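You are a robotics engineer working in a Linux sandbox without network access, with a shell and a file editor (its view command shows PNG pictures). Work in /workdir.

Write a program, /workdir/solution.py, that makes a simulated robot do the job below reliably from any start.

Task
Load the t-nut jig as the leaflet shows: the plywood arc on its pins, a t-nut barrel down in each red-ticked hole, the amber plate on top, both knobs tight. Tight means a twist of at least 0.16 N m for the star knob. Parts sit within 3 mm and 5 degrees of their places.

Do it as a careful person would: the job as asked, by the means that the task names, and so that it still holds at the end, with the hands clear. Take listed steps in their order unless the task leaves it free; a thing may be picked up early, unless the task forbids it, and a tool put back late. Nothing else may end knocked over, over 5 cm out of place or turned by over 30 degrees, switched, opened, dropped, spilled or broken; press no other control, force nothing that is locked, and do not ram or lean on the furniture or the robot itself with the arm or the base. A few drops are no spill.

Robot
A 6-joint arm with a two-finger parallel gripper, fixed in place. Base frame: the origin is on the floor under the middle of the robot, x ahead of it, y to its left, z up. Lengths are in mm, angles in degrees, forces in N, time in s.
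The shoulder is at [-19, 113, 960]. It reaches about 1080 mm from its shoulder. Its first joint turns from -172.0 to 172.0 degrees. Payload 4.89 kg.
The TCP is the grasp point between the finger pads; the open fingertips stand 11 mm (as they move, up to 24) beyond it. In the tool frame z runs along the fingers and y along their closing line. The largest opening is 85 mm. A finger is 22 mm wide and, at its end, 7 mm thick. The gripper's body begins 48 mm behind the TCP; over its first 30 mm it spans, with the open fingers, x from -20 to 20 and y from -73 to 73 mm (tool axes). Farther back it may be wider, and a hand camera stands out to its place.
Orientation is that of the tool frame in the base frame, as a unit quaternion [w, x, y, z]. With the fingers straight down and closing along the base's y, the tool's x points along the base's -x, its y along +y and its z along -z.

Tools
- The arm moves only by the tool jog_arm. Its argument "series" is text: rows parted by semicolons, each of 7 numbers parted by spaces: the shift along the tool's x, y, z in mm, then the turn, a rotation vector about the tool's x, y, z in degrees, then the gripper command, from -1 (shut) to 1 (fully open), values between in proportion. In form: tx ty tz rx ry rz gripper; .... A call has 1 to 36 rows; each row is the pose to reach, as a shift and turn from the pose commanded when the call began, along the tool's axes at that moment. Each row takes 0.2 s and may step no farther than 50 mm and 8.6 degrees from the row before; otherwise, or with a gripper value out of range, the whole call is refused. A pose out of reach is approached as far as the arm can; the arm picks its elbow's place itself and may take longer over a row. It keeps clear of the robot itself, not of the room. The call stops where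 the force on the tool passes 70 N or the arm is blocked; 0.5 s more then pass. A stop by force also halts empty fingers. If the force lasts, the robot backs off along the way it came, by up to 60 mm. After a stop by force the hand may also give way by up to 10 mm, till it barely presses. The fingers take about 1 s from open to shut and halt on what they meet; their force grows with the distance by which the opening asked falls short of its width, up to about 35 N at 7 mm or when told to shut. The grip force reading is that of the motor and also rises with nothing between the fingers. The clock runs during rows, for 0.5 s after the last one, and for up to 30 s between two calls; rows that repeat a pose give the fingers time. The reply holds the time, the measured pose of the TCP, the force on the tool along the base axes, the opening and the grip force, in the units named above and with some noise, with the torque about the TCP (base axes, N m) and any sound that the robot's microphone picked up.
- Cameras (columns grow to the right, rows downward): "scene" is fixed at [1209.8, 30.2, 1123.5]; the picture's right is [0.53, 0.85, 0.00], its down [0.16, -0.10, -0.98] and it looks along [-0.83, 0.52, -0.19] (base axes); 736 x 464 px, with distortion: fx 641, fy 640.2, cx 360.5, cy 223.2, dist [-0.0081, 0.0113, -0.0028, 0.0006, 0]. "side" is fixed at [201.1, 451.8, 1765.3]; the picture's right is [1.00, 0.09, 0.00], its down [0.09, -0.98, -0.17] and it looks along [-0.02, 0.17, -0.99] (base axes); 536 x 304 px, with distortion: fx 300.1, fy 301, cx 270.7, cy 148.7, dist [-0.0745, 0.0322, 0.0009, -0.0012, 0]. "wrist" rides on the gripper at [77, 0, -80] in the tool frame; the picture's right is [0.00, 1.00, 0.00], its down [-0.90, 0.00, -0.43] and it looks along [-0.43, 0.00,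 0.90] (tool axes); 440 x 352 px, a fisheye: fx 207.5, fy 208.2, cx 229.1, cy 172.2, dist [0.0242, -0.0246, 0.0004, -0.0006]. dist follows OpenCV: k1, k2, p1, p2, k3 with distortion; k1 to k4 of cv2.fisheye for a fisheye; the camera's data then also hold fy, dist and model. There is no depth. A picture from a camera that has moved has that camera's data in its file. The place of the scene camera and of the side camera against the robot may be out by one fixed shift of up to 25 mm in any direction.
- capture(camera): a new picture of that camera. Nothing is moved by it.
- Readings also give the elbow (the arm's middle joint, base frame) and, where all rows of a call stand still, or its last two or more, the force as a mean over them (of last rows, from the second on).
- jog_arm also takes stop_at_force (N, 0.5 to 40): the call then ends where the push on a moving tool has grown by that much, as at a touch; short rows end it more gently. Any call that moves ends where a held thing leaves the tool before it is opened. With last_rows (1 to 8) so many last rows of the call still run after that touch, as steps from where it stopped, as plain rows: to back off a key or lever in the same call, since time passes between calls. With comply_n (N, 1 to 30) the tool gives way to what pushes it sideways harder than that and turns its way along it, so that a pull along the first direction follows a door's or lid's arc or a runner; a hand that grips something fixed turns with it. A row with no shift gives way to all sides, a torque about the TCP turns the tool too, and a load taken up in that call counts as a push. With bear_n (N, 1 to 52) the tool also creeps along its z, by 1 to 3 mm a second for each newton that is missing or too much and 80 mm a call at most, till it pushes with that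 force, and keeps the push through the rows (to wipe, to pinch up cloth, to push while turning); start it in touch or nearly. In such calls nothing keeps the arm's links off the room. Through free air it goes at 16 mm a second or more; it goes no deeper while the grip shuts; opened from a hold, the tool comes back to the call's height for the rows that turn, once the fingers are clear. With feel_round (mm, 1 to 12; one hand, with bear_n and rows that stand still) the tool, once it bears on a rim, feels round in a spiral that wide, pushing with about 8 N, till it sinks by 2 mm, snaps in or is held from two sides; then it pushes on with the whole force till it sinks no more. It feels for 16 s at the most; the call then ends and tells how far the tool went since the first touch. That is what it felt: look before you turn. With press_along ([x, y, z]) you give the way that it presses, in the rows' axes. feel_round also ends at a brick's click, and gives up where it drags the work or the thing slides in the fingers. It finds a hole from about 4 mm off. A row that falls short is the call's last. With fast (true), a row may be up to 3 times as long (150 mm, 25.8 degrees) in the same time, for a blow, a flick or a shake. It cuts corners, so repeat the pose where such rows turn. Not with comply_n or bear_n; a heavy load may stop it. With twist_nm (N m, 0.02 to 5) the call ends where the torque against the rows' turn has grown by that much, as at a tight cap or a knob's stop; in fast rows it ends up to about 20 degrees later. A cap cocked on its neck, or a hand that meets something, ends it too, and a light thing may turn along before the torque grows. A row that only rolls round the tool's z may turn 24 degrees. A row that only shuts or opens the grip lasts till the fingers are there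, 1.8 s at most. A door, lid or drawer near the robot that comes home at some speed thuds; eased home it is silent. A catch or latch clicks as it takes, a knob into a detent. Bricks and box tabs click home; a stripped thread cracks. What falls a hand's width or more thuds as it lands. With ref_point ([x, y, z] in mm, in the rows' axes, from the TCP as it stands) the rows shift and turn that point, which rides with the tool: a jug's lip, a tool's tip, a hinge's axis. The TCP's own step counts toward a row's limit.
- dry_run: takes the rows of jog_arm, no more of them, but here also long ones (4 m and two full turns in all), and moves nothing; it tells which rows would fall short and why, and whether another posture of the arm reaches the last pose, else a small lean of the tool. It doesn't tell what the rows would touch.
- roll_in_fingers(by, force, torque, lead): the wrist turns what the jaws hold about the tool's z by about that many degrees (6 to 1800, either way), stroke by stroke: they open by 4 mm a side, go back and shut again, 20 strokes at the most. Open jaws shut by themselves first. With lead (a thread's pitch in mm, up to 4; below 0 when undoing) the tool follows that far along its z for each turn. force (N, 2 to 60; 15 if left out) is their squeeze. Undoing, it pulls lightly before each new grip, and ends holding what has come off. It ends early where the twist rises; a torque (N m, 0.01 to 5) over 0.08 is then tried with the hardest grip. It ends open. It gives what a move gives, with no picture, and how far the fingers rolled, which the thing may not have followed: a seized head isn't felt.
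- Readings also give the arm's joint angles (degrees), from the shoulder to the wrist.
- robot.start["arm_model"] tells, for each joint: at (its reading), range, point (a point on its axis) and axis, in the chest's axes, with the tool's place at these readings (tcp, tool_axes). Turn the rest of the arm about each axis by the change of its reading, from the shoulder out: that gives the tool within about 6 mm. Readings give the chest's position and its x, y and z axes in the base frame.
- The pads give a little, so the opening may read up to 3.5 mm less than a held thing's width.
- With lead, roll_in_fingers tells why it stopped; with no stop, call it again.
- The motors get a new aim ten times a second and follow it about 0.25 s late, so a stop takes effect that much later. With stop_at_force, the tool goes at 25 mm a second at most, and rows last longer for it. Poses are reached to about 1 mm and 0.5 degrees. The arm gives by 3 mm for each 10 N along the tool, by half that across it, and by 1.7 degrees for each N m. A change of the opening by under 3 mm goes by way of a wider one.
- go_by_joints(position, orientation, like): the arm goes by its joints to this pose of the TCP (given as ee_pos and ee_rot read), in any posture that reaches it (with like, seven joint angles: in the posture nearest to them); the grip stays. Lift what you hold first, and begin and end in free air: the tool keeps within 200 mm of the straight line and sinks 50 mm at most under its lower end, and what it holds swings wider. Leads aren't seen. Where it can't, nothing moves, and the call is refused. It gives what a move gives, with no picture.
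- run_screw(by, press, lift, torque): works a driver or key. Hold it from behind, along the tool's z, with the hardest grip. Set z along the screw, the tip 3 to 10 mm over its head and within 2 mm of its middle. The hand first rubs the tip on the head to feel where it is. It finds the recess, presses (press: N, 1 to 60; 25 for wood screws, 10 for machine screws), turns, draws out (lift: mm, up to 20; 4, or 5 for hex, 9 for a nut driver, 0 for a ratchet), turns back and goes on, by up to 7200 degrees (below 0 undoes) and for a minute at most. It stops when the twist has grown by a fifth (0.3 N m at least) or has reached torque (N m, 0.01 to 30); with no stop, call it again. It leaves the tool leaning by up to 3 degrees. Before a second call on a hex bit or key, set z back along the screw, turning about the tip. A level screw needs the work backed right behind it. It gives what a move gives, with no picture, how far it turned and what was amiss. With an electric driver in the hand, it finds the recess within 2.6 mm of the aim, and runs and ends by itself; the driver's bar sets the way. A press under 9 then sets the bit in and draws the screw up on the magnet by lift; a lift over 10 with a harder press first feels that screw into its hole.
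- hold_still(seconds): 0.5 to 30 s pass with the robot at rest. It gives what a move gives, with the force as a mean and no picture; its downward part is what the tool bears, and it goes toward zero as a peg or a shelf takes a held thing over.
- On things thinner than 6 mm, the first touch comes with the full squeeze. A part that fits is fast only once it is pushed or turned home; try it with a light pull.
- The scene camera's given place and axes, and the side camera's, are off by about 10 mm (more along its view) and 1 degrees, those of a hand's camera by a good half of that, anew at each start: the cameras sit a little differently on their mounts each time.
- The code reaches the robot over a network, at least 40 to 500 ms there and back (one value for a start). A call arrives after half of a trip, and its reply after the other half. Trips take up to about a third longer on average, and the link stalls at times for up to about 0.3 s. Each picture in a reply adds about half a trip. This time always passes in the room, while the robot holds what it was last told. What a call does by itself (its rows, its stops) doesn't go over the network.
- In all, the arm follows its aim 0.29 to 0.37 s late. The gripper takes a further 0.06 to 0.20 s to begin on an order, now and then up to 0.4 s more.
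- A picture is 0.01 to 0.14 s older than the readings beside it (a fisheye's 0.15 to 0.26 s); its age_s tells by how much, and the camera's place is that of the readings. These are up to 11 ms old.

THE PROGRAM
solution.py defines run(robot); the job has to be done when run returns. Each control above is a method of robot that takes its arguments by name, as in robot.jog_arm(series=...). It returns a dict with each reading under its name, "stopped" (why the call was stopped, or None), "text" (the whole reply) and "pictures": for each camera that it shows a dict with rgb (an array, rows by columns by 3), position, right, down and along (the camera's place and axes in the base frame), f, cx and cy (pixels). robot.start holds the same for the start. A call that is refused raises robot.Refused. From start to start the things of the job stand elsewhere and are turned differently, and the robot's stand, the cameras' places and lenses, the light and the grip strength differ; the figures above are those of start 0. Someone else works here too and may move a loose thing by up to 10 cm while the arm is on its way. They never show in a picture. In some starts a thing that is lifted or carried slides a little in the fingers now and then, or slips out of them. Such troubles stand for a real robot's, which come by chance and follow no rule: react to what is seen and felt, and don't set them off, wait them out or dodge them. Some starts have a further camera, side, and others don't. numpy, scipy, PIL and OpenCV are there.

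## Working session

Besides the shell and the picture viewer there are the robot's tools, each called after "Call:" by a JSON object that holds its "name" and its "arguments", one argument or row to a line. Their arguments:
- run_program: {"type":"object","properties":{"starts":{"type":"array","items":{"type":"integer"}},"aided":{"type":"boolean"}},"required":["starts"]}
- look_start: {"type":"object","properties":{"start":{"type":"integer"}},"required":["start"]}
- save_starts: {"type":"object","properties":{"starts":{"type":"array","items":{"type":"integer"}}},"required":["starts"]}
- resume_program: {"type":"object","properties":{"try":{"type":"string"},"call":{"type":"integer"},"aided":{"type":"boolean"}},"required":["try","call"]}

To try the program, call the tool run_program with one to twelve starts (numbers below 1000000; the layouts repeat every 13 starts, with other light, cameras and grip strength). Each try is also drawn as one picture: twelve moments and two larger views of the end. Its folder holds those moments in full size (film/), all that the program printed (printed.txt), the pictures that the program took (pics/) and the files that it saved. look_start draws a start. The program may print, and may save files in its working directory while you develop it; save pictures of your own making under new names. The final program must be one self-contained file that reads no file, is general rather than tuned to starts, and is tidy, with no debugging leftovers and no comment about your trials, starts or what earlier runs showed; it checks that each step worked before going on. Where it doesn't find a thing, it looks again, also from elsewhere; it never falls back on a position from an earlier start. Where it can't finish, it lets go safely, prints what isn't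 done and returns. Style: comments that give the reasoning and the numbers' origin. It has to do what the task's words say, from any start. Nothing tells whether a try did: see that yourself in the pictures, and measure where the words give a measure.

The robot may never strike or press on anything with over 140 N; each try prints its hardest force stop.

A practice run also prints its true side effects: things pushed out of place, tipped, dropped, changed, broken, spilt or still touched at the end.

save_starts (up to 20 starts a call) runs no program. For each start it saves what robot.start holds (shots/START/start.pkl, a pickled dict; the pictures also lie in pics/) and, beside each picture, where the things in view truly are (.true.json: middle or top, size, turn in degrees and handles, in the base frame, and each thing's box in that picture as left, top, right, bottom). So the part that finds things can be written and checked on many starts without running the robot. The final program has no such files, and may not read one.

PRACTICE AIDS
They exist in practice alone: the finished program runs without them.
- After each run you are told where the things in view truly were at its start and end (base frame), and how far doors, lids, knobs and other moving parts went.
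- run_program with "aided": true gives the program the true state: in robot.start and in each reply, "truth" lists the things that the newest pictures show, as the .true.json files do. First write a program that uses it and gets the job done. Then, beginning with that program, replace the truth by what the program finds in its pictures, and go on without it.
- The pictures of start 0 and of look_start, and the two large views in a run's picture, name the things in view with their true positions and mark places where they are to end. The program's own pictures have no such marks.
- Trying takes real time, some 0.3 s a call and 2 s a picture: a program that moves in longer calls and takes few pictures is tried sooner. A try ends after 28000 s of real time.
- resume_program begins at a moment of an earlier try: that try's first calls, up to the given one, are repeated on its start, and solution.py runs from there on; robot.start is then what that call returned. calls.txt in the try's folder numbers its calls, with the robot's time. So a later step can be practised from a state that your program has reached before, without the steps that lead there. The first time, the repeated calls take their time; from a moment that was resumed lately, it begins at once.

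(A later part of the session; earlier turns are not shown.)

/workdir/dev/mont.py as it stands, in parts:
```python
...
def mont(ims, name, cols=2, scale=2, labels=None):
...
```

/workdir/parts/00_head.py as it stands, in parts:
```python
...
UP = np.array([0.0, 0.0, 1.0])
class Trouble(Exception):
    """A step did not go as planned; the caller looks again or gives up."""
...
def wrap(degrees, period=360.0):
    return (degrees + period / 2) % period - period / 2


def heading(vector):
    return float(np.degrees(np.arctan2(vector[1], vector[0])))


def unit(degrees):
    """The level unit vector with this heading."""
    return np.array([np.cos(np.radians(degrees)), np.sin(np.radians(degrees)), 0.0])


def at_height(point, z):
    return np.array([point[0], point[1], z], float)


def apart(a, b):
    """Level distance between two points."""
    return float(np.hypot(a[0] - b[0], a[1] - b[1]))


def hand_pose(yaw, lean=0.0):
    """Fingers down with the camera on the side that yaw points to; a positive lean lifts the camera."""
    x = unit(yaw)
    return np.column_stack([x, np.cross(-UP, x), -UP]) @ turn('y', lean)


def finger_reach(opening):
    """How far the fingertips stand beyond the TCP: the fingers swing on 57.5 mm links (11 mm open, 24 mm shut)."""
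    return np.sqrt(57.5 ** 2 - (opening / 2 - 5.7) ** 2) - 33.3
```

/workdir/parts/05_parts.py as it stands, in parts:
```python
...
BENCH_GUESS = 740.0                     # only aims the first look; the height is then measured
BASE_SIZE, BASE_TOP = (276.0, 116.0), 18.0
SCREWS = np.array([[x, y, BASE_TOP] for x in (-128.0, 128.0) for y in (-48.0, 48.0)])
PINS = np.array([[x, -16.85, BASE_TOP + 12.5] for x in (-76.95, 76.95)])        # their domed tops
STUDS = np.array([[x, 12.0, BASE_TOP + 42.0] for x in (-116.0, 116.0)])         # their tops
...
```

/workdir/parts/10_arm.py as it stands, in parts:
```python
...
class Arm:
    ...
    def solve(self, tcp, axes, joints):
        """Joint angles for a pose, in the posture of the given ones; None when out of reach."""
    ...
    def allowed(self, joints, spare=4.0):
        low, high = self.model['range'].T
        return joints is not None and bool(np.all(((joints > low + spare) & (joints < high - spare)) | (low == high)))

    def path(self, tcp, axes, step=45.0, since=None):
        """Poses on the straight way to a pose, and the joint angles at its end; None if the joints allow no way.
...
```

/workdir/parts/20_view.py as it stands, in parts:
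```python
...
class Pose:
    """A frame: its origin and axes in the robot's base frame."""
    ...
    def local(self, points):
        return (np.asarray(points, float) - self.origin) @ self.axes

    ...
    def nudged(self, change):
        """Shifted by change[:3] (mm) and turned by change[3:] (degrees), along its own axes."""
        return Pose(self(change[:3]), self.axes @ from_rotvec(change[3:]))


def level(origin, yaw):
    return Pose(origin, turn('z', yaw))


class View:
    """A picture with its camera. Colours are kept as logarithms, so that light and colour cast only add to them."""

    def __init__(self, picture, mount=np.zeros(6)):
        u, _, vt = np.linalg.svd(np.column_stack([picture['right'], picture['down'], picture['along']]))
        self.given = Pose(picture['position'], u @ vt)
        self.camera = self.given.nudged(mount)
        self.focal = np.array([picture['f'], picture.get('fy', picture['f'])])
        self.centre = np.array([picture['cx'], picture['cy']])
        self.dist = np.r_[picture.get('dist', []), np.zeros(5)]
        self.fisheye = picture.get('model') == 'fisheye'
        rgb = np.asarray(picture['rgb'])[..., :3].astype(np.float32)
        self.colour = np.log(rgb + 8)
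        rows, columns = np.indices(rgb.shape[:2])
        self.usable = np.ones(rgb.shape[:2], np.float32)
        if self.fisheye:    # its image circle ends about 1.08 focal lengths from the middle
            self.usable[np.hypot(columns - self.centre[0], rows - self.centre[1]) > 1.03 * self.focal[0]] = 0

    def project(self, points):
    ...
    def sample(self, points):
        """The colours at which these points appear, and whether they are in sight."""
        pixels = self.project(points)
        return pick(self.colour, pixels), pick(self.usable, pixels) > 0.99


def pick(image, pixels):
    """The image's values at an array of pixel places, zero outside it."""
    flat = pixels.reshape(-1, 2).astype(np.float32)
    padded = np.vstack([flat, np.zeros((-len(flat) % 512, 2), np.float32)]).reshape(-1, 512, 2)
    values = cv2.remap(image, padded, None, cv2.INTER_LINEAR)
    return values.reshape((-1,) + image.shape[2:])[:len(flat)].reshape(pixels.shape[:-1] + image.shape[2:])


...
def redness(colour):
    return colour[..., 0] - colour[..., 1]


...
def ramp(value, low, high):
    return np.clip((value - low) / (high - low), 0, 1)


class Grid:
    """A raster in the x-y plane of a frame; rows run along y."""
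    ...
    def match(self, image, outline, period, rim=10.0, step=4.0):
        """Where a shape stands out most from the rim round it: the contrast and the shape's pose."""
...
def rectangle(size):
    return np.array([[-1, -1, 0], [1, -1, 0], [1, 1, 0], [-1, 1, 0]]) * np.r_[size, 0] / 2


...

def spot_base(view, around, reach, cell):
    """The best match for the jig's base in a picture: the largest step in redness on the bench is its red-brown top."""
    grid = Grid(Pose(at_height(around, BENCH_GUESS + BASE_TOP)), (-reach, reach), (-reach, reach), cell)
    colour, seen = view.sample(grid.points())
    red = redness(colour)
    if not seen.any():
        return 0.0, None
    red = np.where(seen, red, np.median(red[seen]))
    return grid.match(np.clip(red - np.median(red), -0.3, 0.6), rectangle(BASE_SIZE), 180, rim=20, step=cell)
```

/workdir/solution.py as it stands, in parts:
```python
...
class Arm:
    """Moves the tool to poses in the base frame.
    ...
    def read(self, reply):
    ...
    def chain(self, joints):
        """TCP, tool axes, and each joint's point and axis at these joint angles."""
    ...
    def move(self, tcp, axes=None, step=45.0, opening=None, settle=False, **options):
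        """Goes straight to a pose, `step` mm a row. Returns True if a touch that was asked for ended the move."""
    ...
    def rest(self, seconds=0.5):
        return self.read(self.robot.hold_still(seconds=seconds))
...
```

View /workdir/v/m.png

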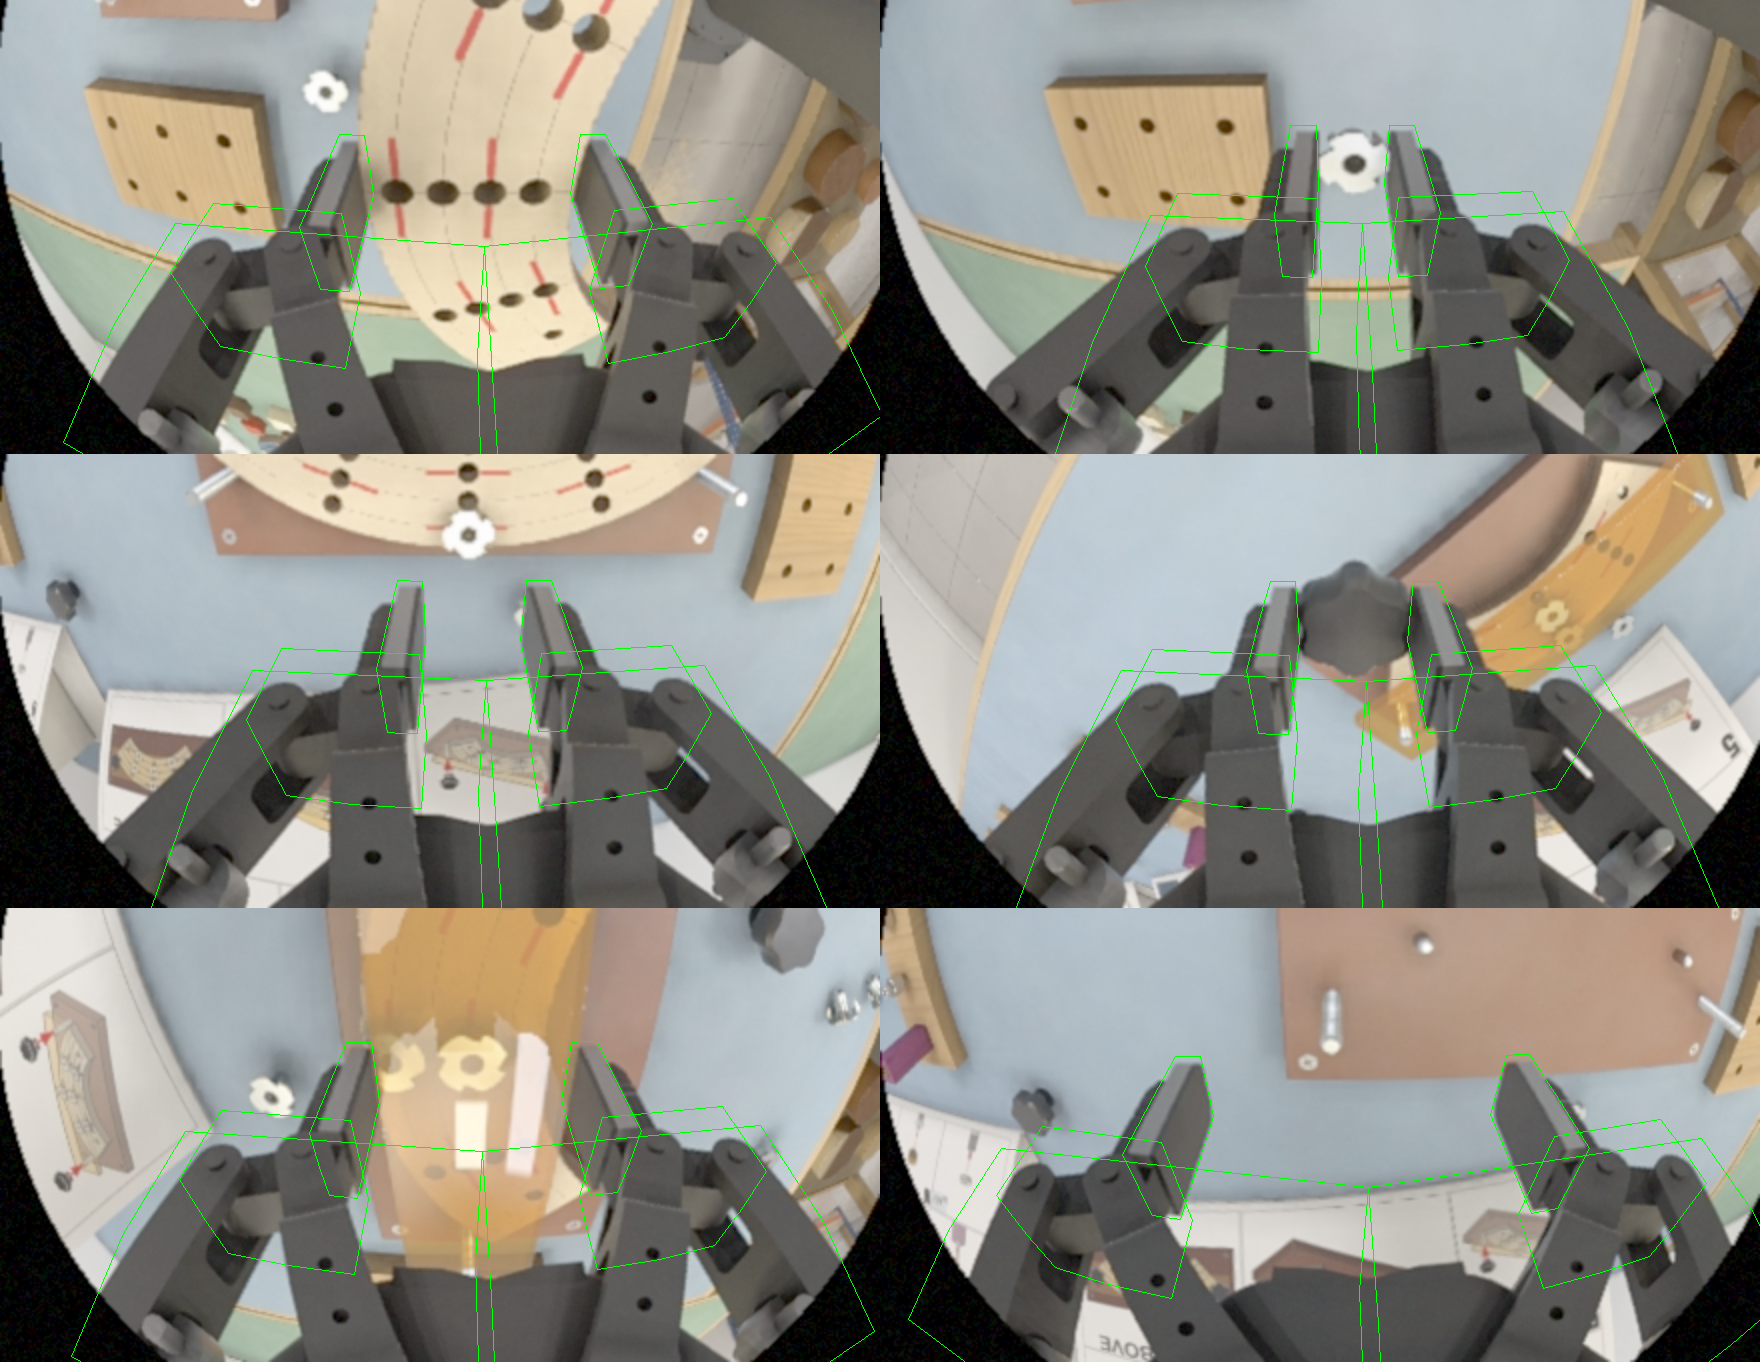

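```bash
cd /workdir; python3 - <<'E'
import re
p='parts/00_head.py'; s=open(p).read()
s+='''

def hand_boxes(opening):
    """The gripper as boxes in the tool frame (x, y and z ranges), sized on its outline in the hand camera's picture."""
    tip, half = finger_reach(opening), opening / 2
    finger = [((-11, 11), (half, half + 7.5), (tip - 38, tip)),             # pad
              ((-11, 11), (half, half + 16), (tip - 45, tip - 17)),         # its back
              ((-14, 14), (half - 1, half + 32), (tip - 60, tip - 42)),     # links
              ((-20, 20), (half - 1, max(half + 32, 64)), (-100, tip - 58))]
    mirrored = [(x, (-y[1], -y[0]), z) for x, y, z in finger]
    return finger + mirrored + [((-32, 32), (-42, 42), (-130, -62))]
'''
open(p,'w').write(s)
p='parts/20_view.py'; s=open(p).read()
s=s.replace('''        rgb = np.asarray(picture['rgb'])[..., :3].astype(np.float32)
        self.colour = np.log(rgb + 8)
        rows, columns = np.indices(rgb.shape[:2])
        self.usable = np.ones(rgb.shape[:2], np.float32)
''','''        self.rgb = np.asarray(picture['rgb'])[..., :3].astype(np.float32)
        rows, columns = np.indices(self.rgb.shape[:2])
        self.usable = np.ones(self.rgb.shape[:2], np.float32)
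''')
s=s.replace('''"""A picture with its camera. Colours are kept as logarithms, so that light and colour cast only add to them."""''','''"""A picture with its camera. Colours are read as logarithms, so that light and colour cast only add to them."""''')
s=s.replace('''        return pick(self.colour, pixels), pick(self.usable, pixels) > 0.99
''','''        return np.log(pick(self.rgb, pixels) + 8), pick(self.usable, pixels) > 0.99

    def hide(self, points, margin=1):
        """Marks the outline of a convex body as out of sight. The fisheye bends its edges, hence their middles."""
        points = np.vstack([points, [(a + b) / 2 for a, b in itertools.combinations(points, 2)]])
        outline = cv2.convexHull(np.round(self.project(points)).astype(np.int32))
        cv2.fillPoly(self.usable, [outline], 0)
        cv2.polylines(self.usable, [outline], True, 0, 2 * margin + 1)
''')
s=s[:s.index('def spot_base')]
s+='''def corners(box):
    return np.array(list(itertools.product(*box)), float)


def spot(view, pose, radius, measure, reach):
    """The middle of a round spot that lies in a frame's x-y plane near its origin, and how far it stands out.

    The spot is where `measure` is high. Its own shading must not pull the middle aside, so the measure is cut off
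    at about half of the spot's contrast before the centroid is taken. Returns (None, 0) when out of sight."""
    span = reach + radius + 4
    grid = Grid(pose, (-span, span), (-span, span), 0.4)
    colour, seen = view.sample(grid.points())
    value = measure(colour)
    offsets = np.arange(-int((radius + 3.6) / grid.cell), int((radius + 3.6) / grid.cell) + 1) * grid.cell
    r = np.hypot(*np.meshgrid(offsets, offsets))
    disc, ring = r < radius - 0.5, (r > radius + 1.2) & (r < radius + 3.6)
    contrast = cv2.filter2D(value, -1, (disc / disc.sum() - ring / ring.sum()).astype(np.float32))
    whole = cv2.filter2D((~seen).astype(np.float32), -1, (r < radius + 2.5).astype(np.float32)) < 0.5
    contrast[~whole | (np.hypot(grid.x, grid.y) > reach)] = 0
    best = np.unravel_index(contrast.argmax(), contrast.shape)
    if contrast[best] <= 0:
        return None, 0.0
    x, y = grid.x[best], grid.y[best]
    for _ in range(3):
        r = np.hypot(grid.x - x, grid.y - y)
        ground = np.median(value[seen & (r > radius + 1.2) & (r < radius + 3.6)])
        weight = ramp(value - ground, 0.2 * contrast[best], 0.6 * contrast[best]) * ramp(radius + 2.2 - r, 0, 1) + 1e-9
        x, y = (weight * grid.x).sum() / weight.sum(), (weight * grid.y).sum() / weight.sum()
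    return pose([x, y, 0]), float(contrast[best])
'''
open(p,'w').write(s)
E
cat > parts/30_jig.py <<'E'


# ------------------------------------------------------------------------------------------------ finding the jig

def spot_base(view, around, reach, cell):
    """The best match for the jig's base in a picture: the largest step in redness on the bench is its red-brown top."""
    grid = Grid(Pose(at_height(around, BENCH_GUESS + BASE_TOP)), (-reach, reach), (-reach, reach), cell)
    colour, seen = view.sample(grid.points())
    if not seen.any():
        return 0.0, None
    red = redness(colour) - np.median(redness(colour)[seen])
    return grid.match(np.clip(red * seen, -0.3, 0.6), rectangle(BASE_SIZE), 180, rim=20, step=cell)


def find_screws(view, jig, reach):
    """The base's grey screw heads in a picture, as (place on the jig, pixel) pairs."""
    found = []
    for screw in SCREWS:
        middle, contrast = spot(view, Pose(jig(screw), jig.axes), SCREW_RADIUS, lambda colour: -redness(colour), reach)
        if contrast > 0.12:
            found.append((screw, view.project(middle)))
    return found


def fit_mount(views, sightings, jig, mount):
    """The camera's true seat on the hand and the jig's pose that explain all sightings, and their errors in pixels."""
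    def errors(values):
        pose = level(values[:3], values[3])
        rows = []
        for view, found in zip(views, sightings):
            view.camera = view.given.nudged(values[4:])
            rows += [view.project(pose(screw)) - pixel for screw, pixel in found]
        return np.array(rows)

    def misfit(values):
        # A sighting is good to 0.2 px. The mount is known to 6 mm and 0.7 degrees, the bench's height to about 15 mm.
        prior = np.r_[values[4:7] / 6, values[7:] / 0.7, (values[2] - BENCH_GUESS) / 15]
        return np.r_[errors(values).ravel() / 0.2, prior]

    values = least_squares(misfit, np.r_[jig.origin, jig.yaw, mount], loss='soft_l1', f_scale=1.5).x
    return level(values[:3], values[3]), values[4:], np.linalg.norm(errors(values), axis=1)


def face_studs(views, jig):
    """The base's outline and screws are the same after a half turn; the steel of its pins and studs tells which way."""
    steel = np.vstack([PINS - 4 * UP, STUDS - 10 * UP, STUDS - 25 * UP])
    poses = [jig, level(jig.origin, jig.yaw + 180)]
    reds = []
    for pose in poses:
        samples = [view.sample(pose(steel)) for view in views]
        reds.append(np.mean(np.concatenate([redness(colour)[seen] for colour, seen in samples])))
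    return poses[int(np.argmin(reds))]


class Eye:
    """The hand camera."""

    def __init__(self, arm):
        self.arm, self.mount, self.calibrated = arm, np.zeros(6), False

    def look(self):
        self.arm.rest()         # a picture is up to 0.26 s older than its readings
        view = View(self.arm.robot.capture(camera='wrist')['pictures']['wrist'], self.mount)
        view.tool = Pose(self.arm.tcp, self.arm.axes)
        for box in hand_boxes(min(self.arm.width, 85.0)):
            view.hide(view.tool(corners(box)), 1 if self.calibrated else 14)
        return view

    def look_from(self, place, axes):
        """A picture with the camera, rather than the TCP, at this place."""
        self.arm.move(place - axes @ CAMERA, axes)
        return self.look()

    def find_jig(self):
        """The jig's pose. The start's pictures say where to look first; after that the hand sweeps round the robot."""
        arm, pictures = self.arm, self.arm.robot.start['pictures']
        guesses = (spot_base(View(pictures[name]), arm.chest, 1100, 6)[1] for name in ('side', 'scene') if name in pictures)
        ahead = heading(arm.tcp)
        sweep = (800 * unit(ahead + swing) for swing in (0, 35, -35, 70, -70, 105, -105, 140, -140))
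        for place in itertools.chain((guess.origin for guess in guesses if guess is not None), sweep):
            try:
                self.swing_to(heading(place))
                contrast, pose = spot_base(self.look(), 750 * unit(heading(place)), 450, 5)
                if contrast > 0.2:
                    return self.calibrate(level(pose.origin - BASE_TOP * UP, pose.yaw))
            except Trouble as trouble:
                print('The jig is not there:', trouble)
        raise Trouble('the jig was not found')

    def swing_to(self, bearing):
        """Takes the hand round the robot, high over everything on the bench, to look outward at this bearing."""
        arm = self.arm
        arm.move(at_height(arm.aim, HIGH), opening=85.0)
        now = heading(arm.aim)
        for between in np.linspace(now, bearing, int(abs(bearing - now) / 30) + 2)[1:]:
            arm.move(at_height(640 * unit(between), HIGH), hand_pose(between + 180))

    def calibrate(self, jig):
        """Measures the jig's pose and the camera's seat from the base's four screws.

        Opposite yaws show the seat's sideways error, leans its error in height, and different heights its tilt."""
        if jig.axes[:, 1] @ jig.origin < 0:
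            jig = level(jig.origin, jig.yaw + 180)
        stands = [((0, -130, 380), -90, 0), ((0, -60, 290), -90, 0), ((0, -40, 230), -90, 25), ((0, -170, 200), -90, -25),
                  ((-70, -20, 200), 180, 0), ((90, -20, 200), 180, 20), ((70, -20, 200), 0, 0), ((-90, -20, 200), 0, 20)]
        views, sightings, mount = [], [], np.zeros(6)
        for place, yaw, lean in stands:
            views.append(self.look_from(jig(place), hand_pose(jig.yaw + yaw, lean)))
            views[-1].camera = views[-1].given.nudged(mount)
            if len(views) == 1:
                # Only the real base, at the bench's height, keeps its place and size when seen from elsewhere.
                contrast, pose = spot_base(views[0], jig.origin, 220, 2.5)
                if contrast < 0.2 or apart(pose.origin, jig.origin) > 50:
                    raise Trouble('what looked like the base does not keep its place')
                jig = level(at_height(pose.origin, jig.origin[2]), jig.yaw + wrap(pose.yaw - jig.yaw, 180))
            sightings.append(find_screws(views[-1], jig, 9 if len(views) < 3 else 15))
            if sum(map(len, sightings)) < 2 * len(views):
                raise Trouble('the base shows no screws')
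            jig, mount, errors = fit_mount(views, sightings, jig, mount)
        jig, mount, errors = fit_mount(views, [find_screws(view, jig, 2) for view in views], jig, mount)
        if len(errors) < 14 or np.median(errors) > 0.6:
            raise Trouble('the screws do not fit the base')
        self.mount, self.calibrated = mount, True
        return face_studs(views, jig)
E
python3 - <<'E'
p='/workdir/parts/05_parts.py'; s=open(p).read()
s=s.replace("SCREWS = np","SCREW_RADIUS = 4.75\nSCREWS = np")
s=s.replace("BASE_SIZE, BASE_TOP =","HIGH = BENCH_GUESS + 340                # the leaflets, 265 tall, are the tallest things on the bench\nCAMERA = np.array([77.0, 0.0, -80.0])   # the hand camera in the tool frame, as far as aiming it needs\nBASE_SIZE, BASE_TOP =")
open(p,'w').write(s)
E
cat > dev/logger.py <<'E'


# ---- dev only: records pictures and truth
import pickle, time
np.set_printoptions(suppress=True,linewidth=170,precision=2)
LOG=[]; TAG=['']; T0=time.time()
class Spy:
    def __init__(s,robot): s._r=robot; s.last=robot.start; s.truth=robot.start.get('truth'); s.n=0
    def __getattr__(s,k):
        f=getattr(s._r,k)
        if not callable(f) or k=='Refused': return f
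        def g(**kw):
            r=f(**kw); s.n+=1
            if k=='capture':
                s.truth=r.get('truth'); pic=r['pictures'][kw['camera']]
                e=dict(tag=TAG[0],call=s.n,pos=s.last['ee_pos'],rot=s.last['ee_rot'],w=s.last['gripper_width'],pic=pic,truth=s.truth,cam=kw['camera'],state=dict(STATE))
                LOG.append(e)
                with open('log.pkls','ab') as fh: pickle.dump(e,fh)
            elif 'ee_pos' in r: s.last=r
            return r
        return g
STATE={}
E
cat > dev/t3.py <<'E'
def run(robot):
    robot=Spy(robot); arm=Arm(robot); eye=Eye(arm); TAG[0]='find'
    old=fit_mount
    def spy(*a):
        r=old(*a); print('fit',r[0].origin,round(r[0].yaw,2),r[1],len(r[2]),np.median(r[2]).round(2),r[2].max().round(2)); return r
    globals()['fit_mount']=spy
    jig=eye.find_jig(); STATE.update(mount=eye.mount,jig=(jig.origin,jig.yaw))
    print('real',time.time()-T0)
    known={}
    TAG[0]='survey'
    for x,y in [(-270,-240),(-270,20),(-60,20),(-60,-240),(150,-240),(150,20),(350,20),(350,-240)]:
        try: eye.look_from(jig((x,y,270)),hand_pose(jig.yaw-90))
        except Trouble as e: print('survey',x,y,e)
        for t in robot.truth: known[t['name'],tuple(t['centre'])]=t
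    print('real',time.time()-T0)
    things=sorted(known.values(),key=lambda t:jig.local(t['centre'])[0])
    for t in things:
        n=t['name']; c=np.array(t['centre']); 
        if n=='long t-nut' or n=='star knob': offs=[(0,0,170),(-55,-45,170),(55,-45,170)] if n!='star knob' else [(0,0,180),(0,-77,180)]
        elif 'arc' in n: offs=[(-50,-20,180),(50,-20,180)]
        elif 'amber' in n: offs=[(-90,-20,180),(90,-20,180)]
        else: continue
        TAG[0]=n+' %d %d'%tuple(c[:2])
        for o in offs:
            p=jig.local(c)*[1,1,0]+o; p[1]=min(p[1],70)
            try: eye.look_from(jig(p),hand_pose(jig.yaw-90))
            except Trouble as e: print(n,e)
    print('real',time.time()-T0)
E
cat parts/*.py dev/logger.py dev/t3.py > solution.py; python3 -c "import solution"
```

```text
(no output)
```

Call:
{"name": "run_program", "arguments": {
  "starts": [0,1],
  "aided": true
}}

```text
start 0: the program ran to its end; ended at 158 s after 123 calls; force stops 0; side effects: none; picture: runs/011_start0/film.png
truly, at the start (base frame, mm): drilled plywood arc middle [-5.0, 595.0, 747.0], turned 5.0 degrees; long t-nut middle [152.0, 571.0, 747.0], turned 85.0 degrees; long t-nut middle [102.0, 555.0, 748.0], turned 55.0 degrees; long t-nut middle [108.0, 621.0, 748.0], turned 160.0 degrees; long t-nut middle [164.0, 535.0, 747.0], turned 126.0 degrees; long t-nut middle [-25.0, 679.0, 748.0], turned 130.0 degrees; long t-nut middle [112.0, 859.0, 748.0], turned -41.0 degrees; amber pressure plate middle [301.0, 565.0, 745.0], turned 177.0 degrees; star knob middle [475.0, 862.0, 753.0], turned -97.0 degrees; star knob middle [192.0, 645.0, 753.0], turned 15.0 degrees; black spacer middle [580.0, 661.0, 765.0], turned 0.0 degrees
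truly, at the end (base frame, mm): drilled plywood arc middle [-5.0, 595.0, 747.0], turned 5.0 degrees; long t-nut middle [152.0, 571.0, 747.0], turned 85.0 degrees; long t-nut middle [102.0, 555.0, 748.0], turned 55.0 degrees; long t-nut middle [108.0, 621.0, 748.0], turned 160.0 degrees; long t-nut middle [164.0, 535.0, 747.0], turned 126.0 degrees; long t-nut middle [-25.0, 679.0, 748.0], turned 130.0 degrees; long t-nut middle [112.0, 859.0, 748.0], turned -41.0 degrees; amber pressure plate middle [301.0, 565.0, 745.0], turned 177.0 degrees; star knob middle [475.0, 862.0, 753.0], turned -97.0 degrees; star knob middle [192.0, 645.0, 753.0], turned 15.0 degrees; black spacer middle [580.0, 661.0, 765.0], turned 0.0 degrees; end bushing middle [580.0, 709.0, 767.0], turned 0.0 degrees; left peg board middle [580.0, 733.0, 760.0], turned 0.0 degrees; middle bushing middle [580.0, 757.0, 770.0], turned 0.0 degrees; purple pen blank middle [580.0, 805.0, 784.0], turned 0.0 degrees; leaflet middle [269.0, 1035.0, 873.0], turned 9.0 degrees
fit [145.72 754.67 738.34] -0.01 [ 0.    0.11 -0.24 -0.64  0.14  0.06] 4 0.08 0.11
fit [145.48 757.12 739.14] 0.16 [-0.03  0.13 -0.27 -1.    0.19 -0.09] 8 0.07 0.14
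fit [145.05 760.88 740.47] 0.06 [ 0.    4.06  0.16 -1.01  0.23  0.03] 10 0.06 0.15
fit [144.71 761.05 739.42] 0.09 [ 0.22  4.47  1.26 -0.91  0.24  0.01] 14 0.11 8.04
fit [150.49 760.33 739.26] 0.08 [-5.31  3.86  1.17 -0.88  0.21  0.01] 17 0.12 8.05
fit [150.29 760.39 739.5 ] 0.02 [-5.35  4.14  0.84 -0.86  0.24  0.07] 19 0.21 8.14
fit [150.14 760.63 739.45] 0.07 [-4.85  3.99  0.84 -0.91  0.19  0.  ] 23 0.17 8.15
fit [150.23 760.66 739.6 ] 0.04 [-4.74  4.19  0.72 -0.88  0.16  0.01] 25 0.2 8.17
fit [150.25 760.67 740.02] 0.06 [-4.7   4.16  0.33 -0.91  0.15 -0.01] 22 0.16 0.47
real 36.7247531414032
survey 350 20 a pose is out of reach
real 58.85558724403381
star knob a pose is out of reach
star knob a pose is out of reach
real 130.26562356948853

start 1: the program ran to its end; ended at 161 s after 114 calls; force stops 0; side effects: none; picture: runs/011_start1/film.png
truly, at the start (base frame, mm): drilled plywood arc middle [481.0, 458.0, 747.0], turned -40.0 degrees; long t-nut middle [680.0, 585.0, 748.0], turned -34.0 degrees; long t-nut middle [423.0, 564.0, 748.0], turned 107.0 degrees; long t-nut middle [512.0, 505.0, 748.0], turned 95.0 degrees; long t-nut middle [471.0, 422.0, 747.0], turned -76.0 degrees; long t-nut middle [517.0, 335.0, 748.0], turned 84.0 degrees; long t-nut middle [467.0, 546.0, 748.0], turned 170.0 degrees; amber pressure plate middle [737.0, 196.0, 745.0], turned -30.0 degrees; star knob middle [950.0, 244.0, 753.0], turned 24.0 degrees; star knob middle [961.0, 345.0, 753.0], turned -137.0 degrees; black spacer middle [948.0, 57.0, 765.0], turned -45.0 degrees
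truly, at the end (base frame, mm): drilled plywood arc middle [481.0, 458.0, 747.0], turned -40.0 degrees; long t-nut middle [680.0, 585.0, 748.0], turned -34.0 degrees; long t-nut middle [423.0, 564.0, 748.0], turned 107.0 degrees; long t-nut middle [512.0, 505.0, 748.0], turned 95.0 degrees; long t-nut middle [471.0, 422.0, 747.0], turned -76.0 degrees; long t-nut middle [517.0, 335.0, 748.0], turned 84.0 degrees; long t-nut middle [467.0, 546.0, 748.0], turned 170.0 degrees; amber pressure plate middle [737.0, 196.0, 745.0], turned -30.0 degrees; star knob middle [950.0, 244.0, 753.0], turned 24.0 degrees; star knob middle [961.0, 345.0, 753.0], turned -137.0 degrees; black spacer middle [948.0, 57.0, 765.0], turned -45.0 degrees; end bushing middle [982.0, 91.0, 767.0], turned -45.0 degrees; left peg board middle [999.0, 108.0, 760.0], turned -45.0 degrees; middle bushing middle [1016.0, 125.0, 770.0], turned -45.0 degrees; purple pen blank middle [1050.0, 159.0, 784.0], turned -45.0 degrees; leaflet middle [1292.0, 189.0, 873.0], turned -45.0 degrees
fit [714.88 424.39 751.03] -45.06 [-0.01 -0.69  1.45 -0.1  -0.2  -0.1 ] 3 0.04 0.04
fit [715.   426.75 751.75] -45.16 [-0.01 -0.72  1.52 -0.37 -0.   -0.08] 7 0.09 0.15
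fit [717.82 429.03 739.93] -45.03 [-0.02 -2.59 13.72 -0.37 -0.04 -0.22] 9 0.05 0.15
fit [717.47 429.24 739.37] -44.99 [ 0.14 -2.67 14.28 -0.34 -0.   -0.25] 13 0.13 8.61
fit [714.69 431.31 739.32] -45.01 [ 3.87 -3.   14.32 -0.29 -0.05 -0.26] 16 0.13 8.61
fit [714.67 431.43 739.45] -45.03 [ 3.88 -2.73 14.21 -0.26 -0.04 -0.24] 17 0.16 8.63
fit [714.48 431.5  739.42] -45.01 [ 3.69 -2.82 14.17 -0.25  0.02 -0.25] 20 0.16 8.71
fit [714.47 431.51 739.41] -45.01 [ 3.68 -2.85 14.18 -0.25  0.03 -0.25] 21 0.15 8.71
fit [714.44 431.51 739.47] -45.02 [ 3.63 -2.8  14.14 -0.23  0.03 -0.24] 21 0.15 1.01
real 36.91433000564575
survey 150 20 a pose is out of reach
survey 350 20 a pose is out of reach
real 56.37776780128479
star knob a pose is out of reach
star knob a pose is out of reach
star knob a pose is out of reach
star knob a pose is out of reach
real 126.00449657440186
```

```bash
cd /workdir; cat > dev/base.py <<'E'
import pickle,sys,glob,os,time
sys.path.insert(0,'/workdir/dev'); from mont import mont
src=''.join(open(f).read() for f in sorted(glob.glob('/workdir/parts/*.py'))); exec(compile(src,'parts','exec'))
np.set_printoptions(suppress=True,linewidth=170,precision=2)
def load(d):
    out=[]
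    with open(d+'/log.pkls','rb') as f:
        while True:
            try: out.append(pickle.load(f))
            except EOFError: return out
def view_of(e,mount=None):
    if mount is None: mount=e['state'].get('mount',np.zeros(6))
    v=View(e['pic'],mount); w,x,y,z=e['rot']; v.tool=Pose(e['pos'],Rotation.from_quat([x,y,z,w]).as_matrix())
    for box in hand_boxes(min(e['w'],85)): v.hide(v.tool(corners(box)),1)
    return v
def srgb(c): return np.clip(np.exp(c)-8,0,255).astype(np.uint8)[...,::-1].copy()
class Fake:
    def __init__(s,n): s.start=pickle.load(open(f'/workdir/shots/{n}/start.pkl','rb'))
E
cat > dev/r.py <<'E'
exec(open('/workdir/dev/base.py').read())
a=Arm(Fake(0))
for z in (760,780,840,900,950,1000,1080):
    j=a.joints; best=None
    for r in range(700,1200,5):
        j2=a.solve(at_height(r*unit(60),z),hand_pose(240),j)
        if j2 is None or not a.allowed(j2): break
        j=j2; best=r
    print(z,best,j)
import json
for L in range(13):
    T={}
    for f in glob.glob(f'/workdir/shots/{L}/pics/*.true.json'):
        for t in json.load(open(f))['things']: T[tuple(t['centre'])]=t
    print(L,sorted([(round(np.hypot(*c[:2])),t['name'][:6]) for c,t in T.items() if t['name'] in('star knob','long t-nut')])[::-1][:3], Fake(L).start['ee_pos'],Fake(L).start['chest position'],Fake(L).start['joint angles'])
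E
python3 dev/r.py
```

```text
760 950 [54.88 80.82  0.   12.97 93.8  90.   -5.13]
780 950 [54.88 80.14  0.   11.46 91.61 90.   -5.13]
840 945 [54.85 78.03  0.    7.04 85.07 90.   -5.16]
900 930 [54.76 70.52  0.   13.63 84.15 90.   -5.24]
950 920 [54.7  69.46  0.    8.36 77.82 90.   -5.3 ]
1000 900 [54.58 62.96  0.   14.01 76.97 90.   -5.42]
1080 870 [54.38 60.12  0.    7.37 67.49 90.   -5.62]
0 [(984, 'star k'), (866, 'long t'), (679, 'long t')] [386.6, 391.4, 1023.3] [0.1, 0.0, 960.0] [34.9, 2.5, 0.0, 105.2, 107.7, 90.0, 34.9]
1 [(1021, 'star k'), (981, 'star k'), (897, 'long t')] [620.6, -34.2, 1006.3] [0.0, 0.3, 960.2] [-17.3, 10.2, 0.0, 99.1, 109.4, 90.0, -17.3]
2 [(1018, 'star k'), (986, 'star k'), (920, 'long t')] [-95.9, 492.8, 1056.1] [-0.1, 0.0, 960.0] [92.5, 2.3, 0.0, 100.5, 102.7, 90.0, 92.5]
3 [(1032, 'long t'), (920, 'long t'), (907, 'star k')] [385.6, 244.4, 1056.3] [0.0, -0.1, 960.0] [17.7, -13.7, 0.0, 114.6, 101.0, 90.0, 17.7]
4 [(898, 'long t'), (890, 'long t'), (876, 'star k')] [322.8, -466.5, 1035.2] [-0.0, 0.0, 960.2] [-75.1, 5.5, 0.0, 100.2, 105.7, 90.0, -75.1]
5 [(997, 'long t'), (938, 'long t'), (899, 'long t')] [433.7, -362.3, 1108.9] [-0.0, 0.0, 960.1] [-59.0, 1.7, 0.0, 93.3, 94.9, 90.0, -59.0]
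6 [(981, 'star k'), (961, 'star k'), (906, 'long t')] [-111.9, 444.1, 1093.8] [0.1, -0.1, 960.1] [94.8, -4.4, 0.0, 101.4, 97.1, 90.0, 94.8]
7 [(946, 'star k'), (919, 'star k'), (900, 'long t')] [29.0, 432.4, 1027.8] [0.1, 0.3, 959.9] [76.1, -8.6, 0.0, 115.0, 106.3, 90.0, 76.1]
8 [(905, 'star k'), (885, 'star k'), (849, 'long t')] [238.6, 561.8, 1103.8] [-0.1, -0.1, 960.3] [59.2, 11.3, 0.0, 83.2, 94.5, 90.0, 59.2]
9 [(901, 'star k'), (840, 'long t'), (787, 'star k')] [-182.4, 477.9, 1102.4] [-0.2, -0.1, 960.0] [102.4, 3.9, 0.0, 91.9, 95.8, 90.0, 102.4]
10 [(990, 'star k'), (890, 'long t'), (889, 'long t')] [-53.5, 541.6, 1008.7] [0.1, -0.0, 960.0] [87.8, 9.0, 0.0, 100.3, 109.3, 90.0, 87.8]
11 [(970, 'star k'), (920, 'long t'), (871, 'star k')] [239.4, 375.5, 1100.2] [0.1, -0.0, 959.9] [45.7, -13.1, 0.0, 107.8, 94.6, 90.0, 45.7]
12 [(1003, 'star k'), (920, 'long t'), (915, 'star k')] [-211.6, 508.1, 1107.5] [-0.1, 0.1, 960.1] [104.7, 9.4, 0.0, 85.0, 94.4, 90.0, 104.7]
```

```bash
cd /workdir; cat > dev/s1.py <<'E'
exec(open('/workdir/dev/base.py').read())
ims=[]
for d in sys.argv[1:]:
    L=load(d); st=L[-1]['state']; jig=level(*st['jig'])
    V=[view_of(e,st['mount']) for e in L if e['tag'] in('find','survey')]
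    g=Grid(jig,(-480,640),(-380,320),1.25); P=g.points(8)
    C=[];W=[]
    for v in V:
        c,s=v.sample(P); d=P-v.camera.origin; dist=np.linalg.norm(d,axis=-1); C.append(c); W.append(s*(-d[...,2]/dist**2*300)**6)
    C=np.array(C);W=np.array(W)
    best=W.argmax(0); M=np.take_along_axis(C,best[None,...,None],0)[0]
    ims.append(srgb(M)[::-1]); ims.append(srgb((C*W[...,None]).sum(0)/(W.sum(0)[...,None]+1e-12))[::-1])
mont(ims,'v/m.png',2,1)
E
python3 dev/s1.py runs/011_start0 runs/011_start1
```

```text
(no output)
```

View /workdir/v/m.png

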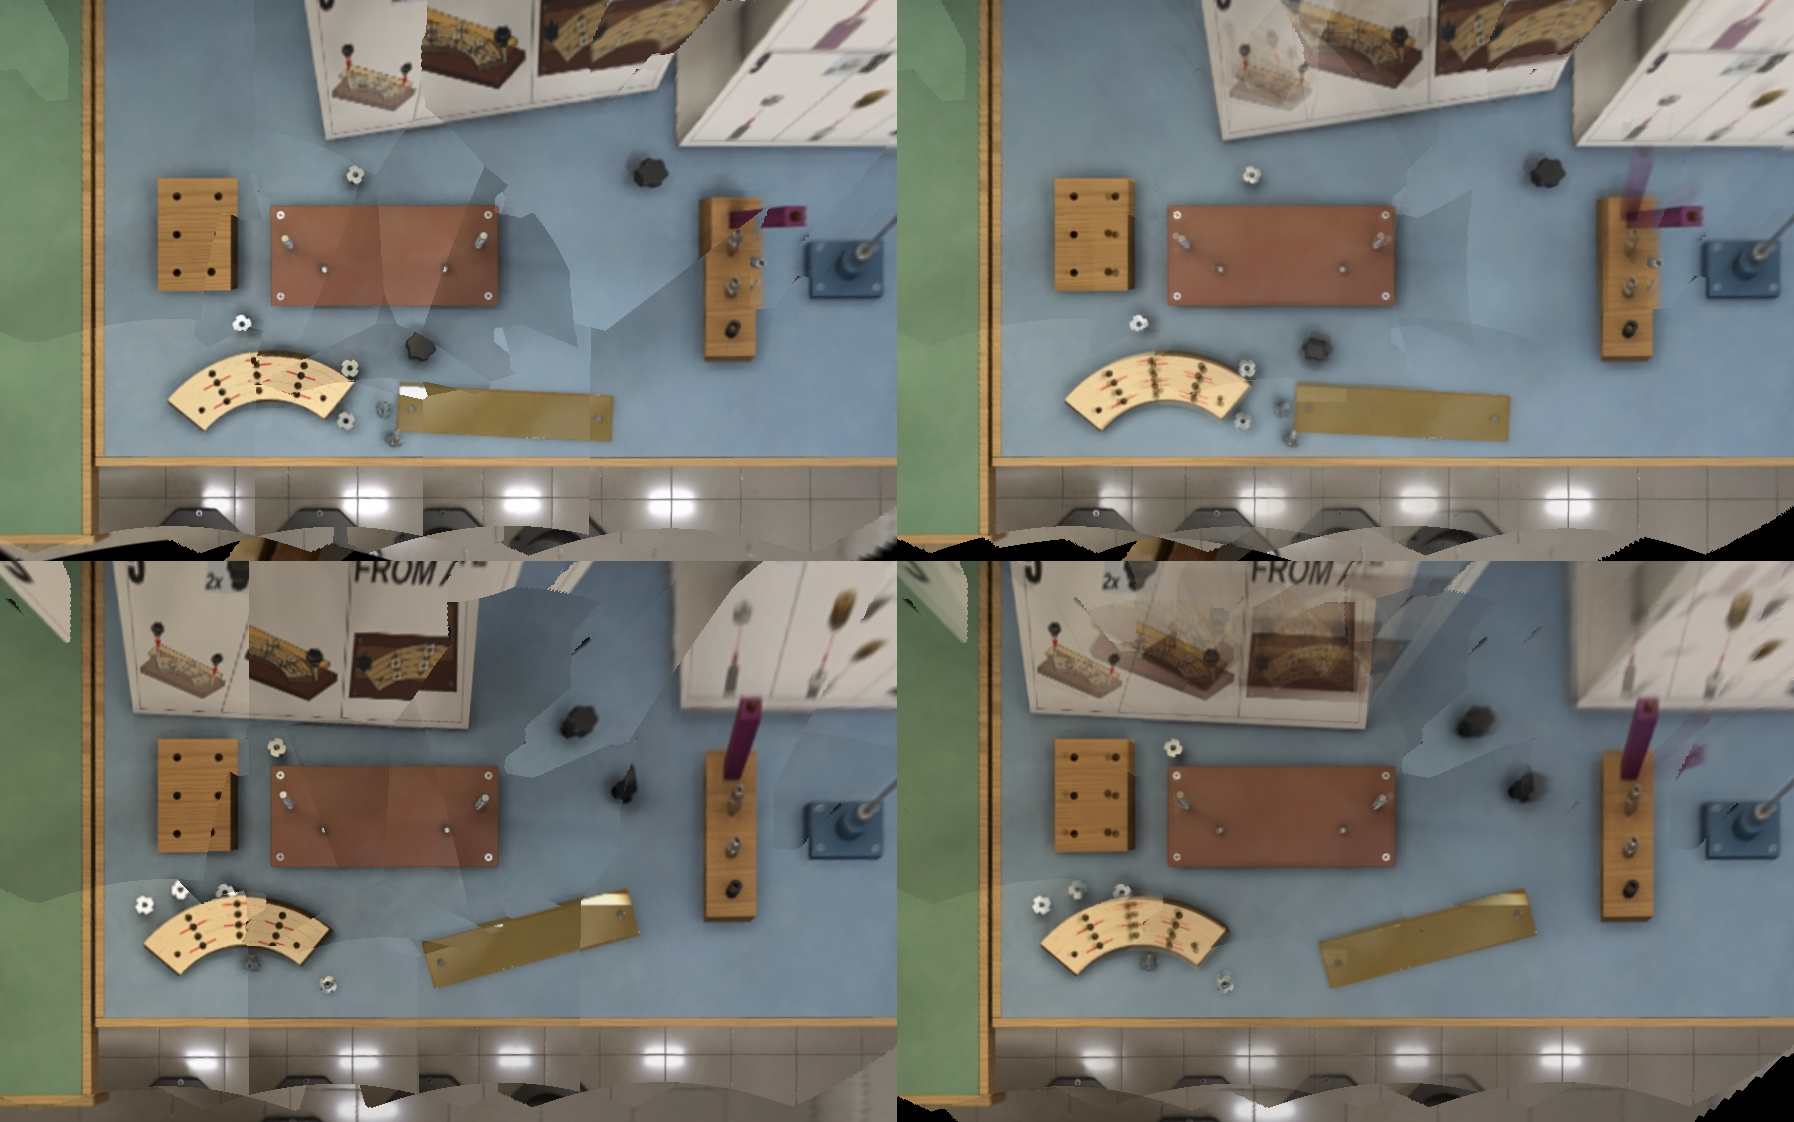

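View /workdir/runs/011_start1/film.png

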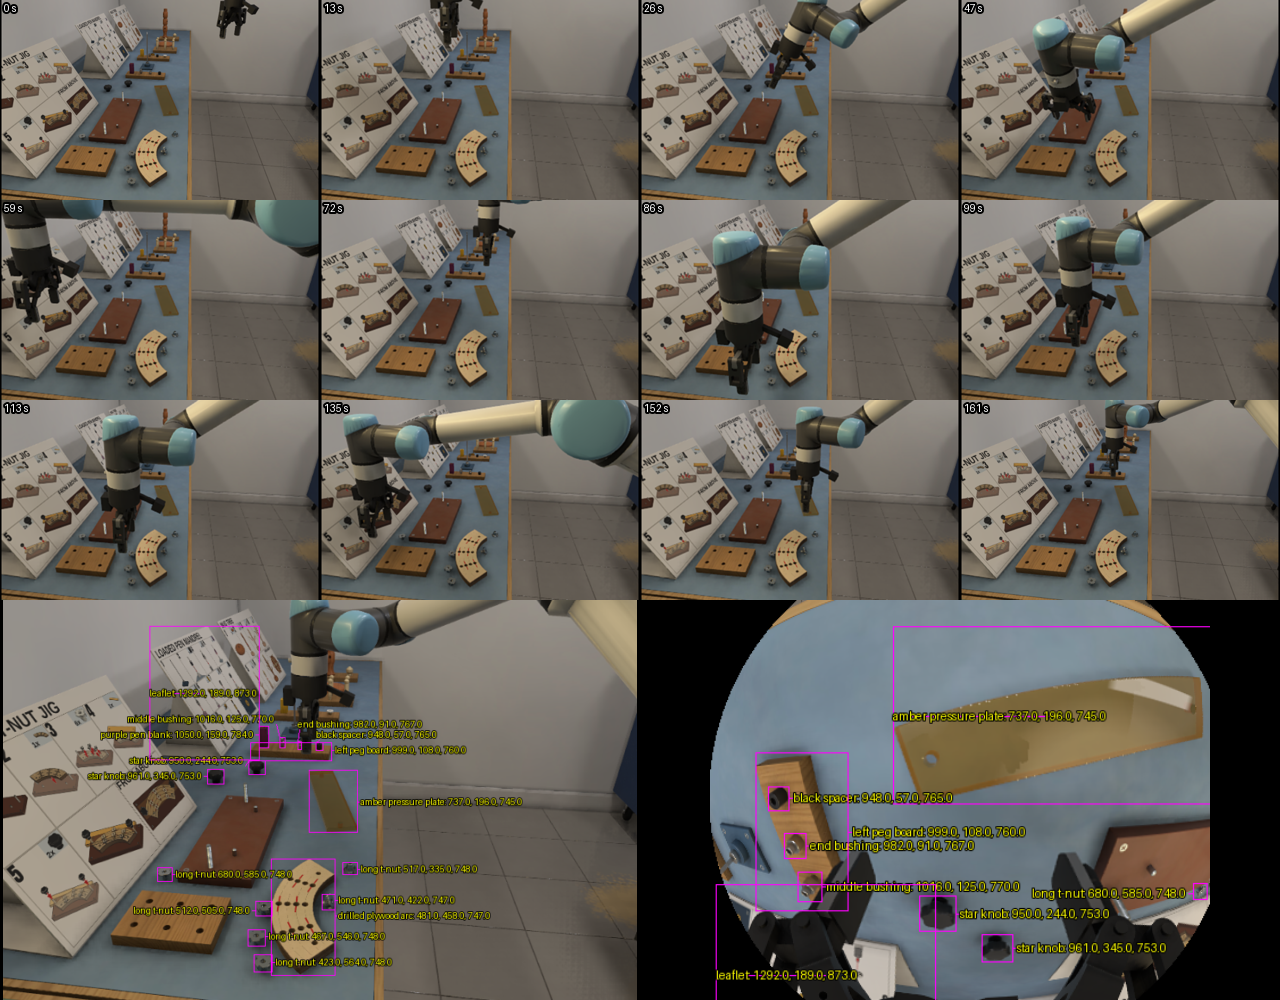

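```bash
cd /workdir; python3 - <<'E'
p='parts/30_jig.py'; s=open(p).read()
s=s.replace("1 if self.calibrated else 14","2 if self.calibrated else 14")
s=s.replace("""        # A sighting is good to 0.2 px. The mount is known to 6 mm and 0.7 degrees, the bench's height to about 15 mm.
        prior = np.r_[values[4:7] / 6,""","""        # A sighting is good to 0.2 px. The mount is known to 8 mm and 0.7 degrees, the bench's height to about 15 mm.
        prior = np.r_[values[4:7] / 8,""")
s=s.replace('''        """A picture with the camera, rather than the TCP, at this place."""
        self.arm.move(place - axes @ CAMERA, axes)
        return self.look()
''','''        """A picture with the camera at this place, or as much nearer to the robot as the arm's reach asks."""
        inward = -unit(heading(place))
        for retreat in range(0, 300, 20):
            tcp = place - axes @ CAMERA + retreat * inward
            if self.arm.path(tcp, axes) is not None:
                break
        self.arm.move(tcp, axes)
        return self.look()
''')
open(p,'w').write(s)
p='dev/base.py'; s=open(p).read()
s=s.replace("corners(box)),1)","corners(box)),2)")
open(p,'w').write(s)
E
cat > dev/t3.py <<'E'
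def run(robot):
    robot=Spy(robot); arm=Arm(robot); eye=Eye(arm); TAG[0]='find'
    jig=eye.find_jig(); STATE.update(mount=eye.mount,jig=(jig.origin,jig.yaw))
    print('jig',jig.origin,round(jig.yaw,2),eye.mount)
    known={}
    TAG[0]='survey'
    for x,y in [(-270,-240),(-270,0),(-60,0),(-60,-240),(150,-240),(150,0),(350,0),(350,-240)]:
        try: eye.look_from(jig((x,y,270)),hand_pose(jig.yaw-90,-8))
        except Trouble as e: print('survey',x,y,e)
        for t in robot.truth: known[t['name'],tuple(t['centre'])]=t
    things=sorted(known.values(),key=lambda t:jig.local(t['centre'])[0])
    for t in things:
        n=t['name']; c=np.array(t['centre']); 
        if n=='long t-nut' or n=='star knob': offs=[(0,0,170),(-55,-45,170),(55,-45,170)] if n!='star knob' else [(0,0,180),(0,-77,180)]
        elif 'arc' in n: offs=[(-50,-20,180),(50,-20,180)]
        elif 'amber' in n: offs=[(-90,-20,180),(90,-20,180)]
        else: continue
        TAG[0]=n+' %d %d'%tuple(c[:2])
        for o in offs:
            p=jig.local(c)*[1,1,0]+o; p[1]=min(p[1],40 if p[0]>-250 else 150)
            far=np.hypot(*c[:2])>880
            try: eye.look_from(jig(p),hand_pose(jig.yaw-90,-20*far))
            except Trouble as e: print(n,e)
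    print('real',time.time()-T0)
E
cat parts/*.py dev/logger.py dev/t3.py > solution.py; python3 -c "import solution"
```

```text
(no output)
```

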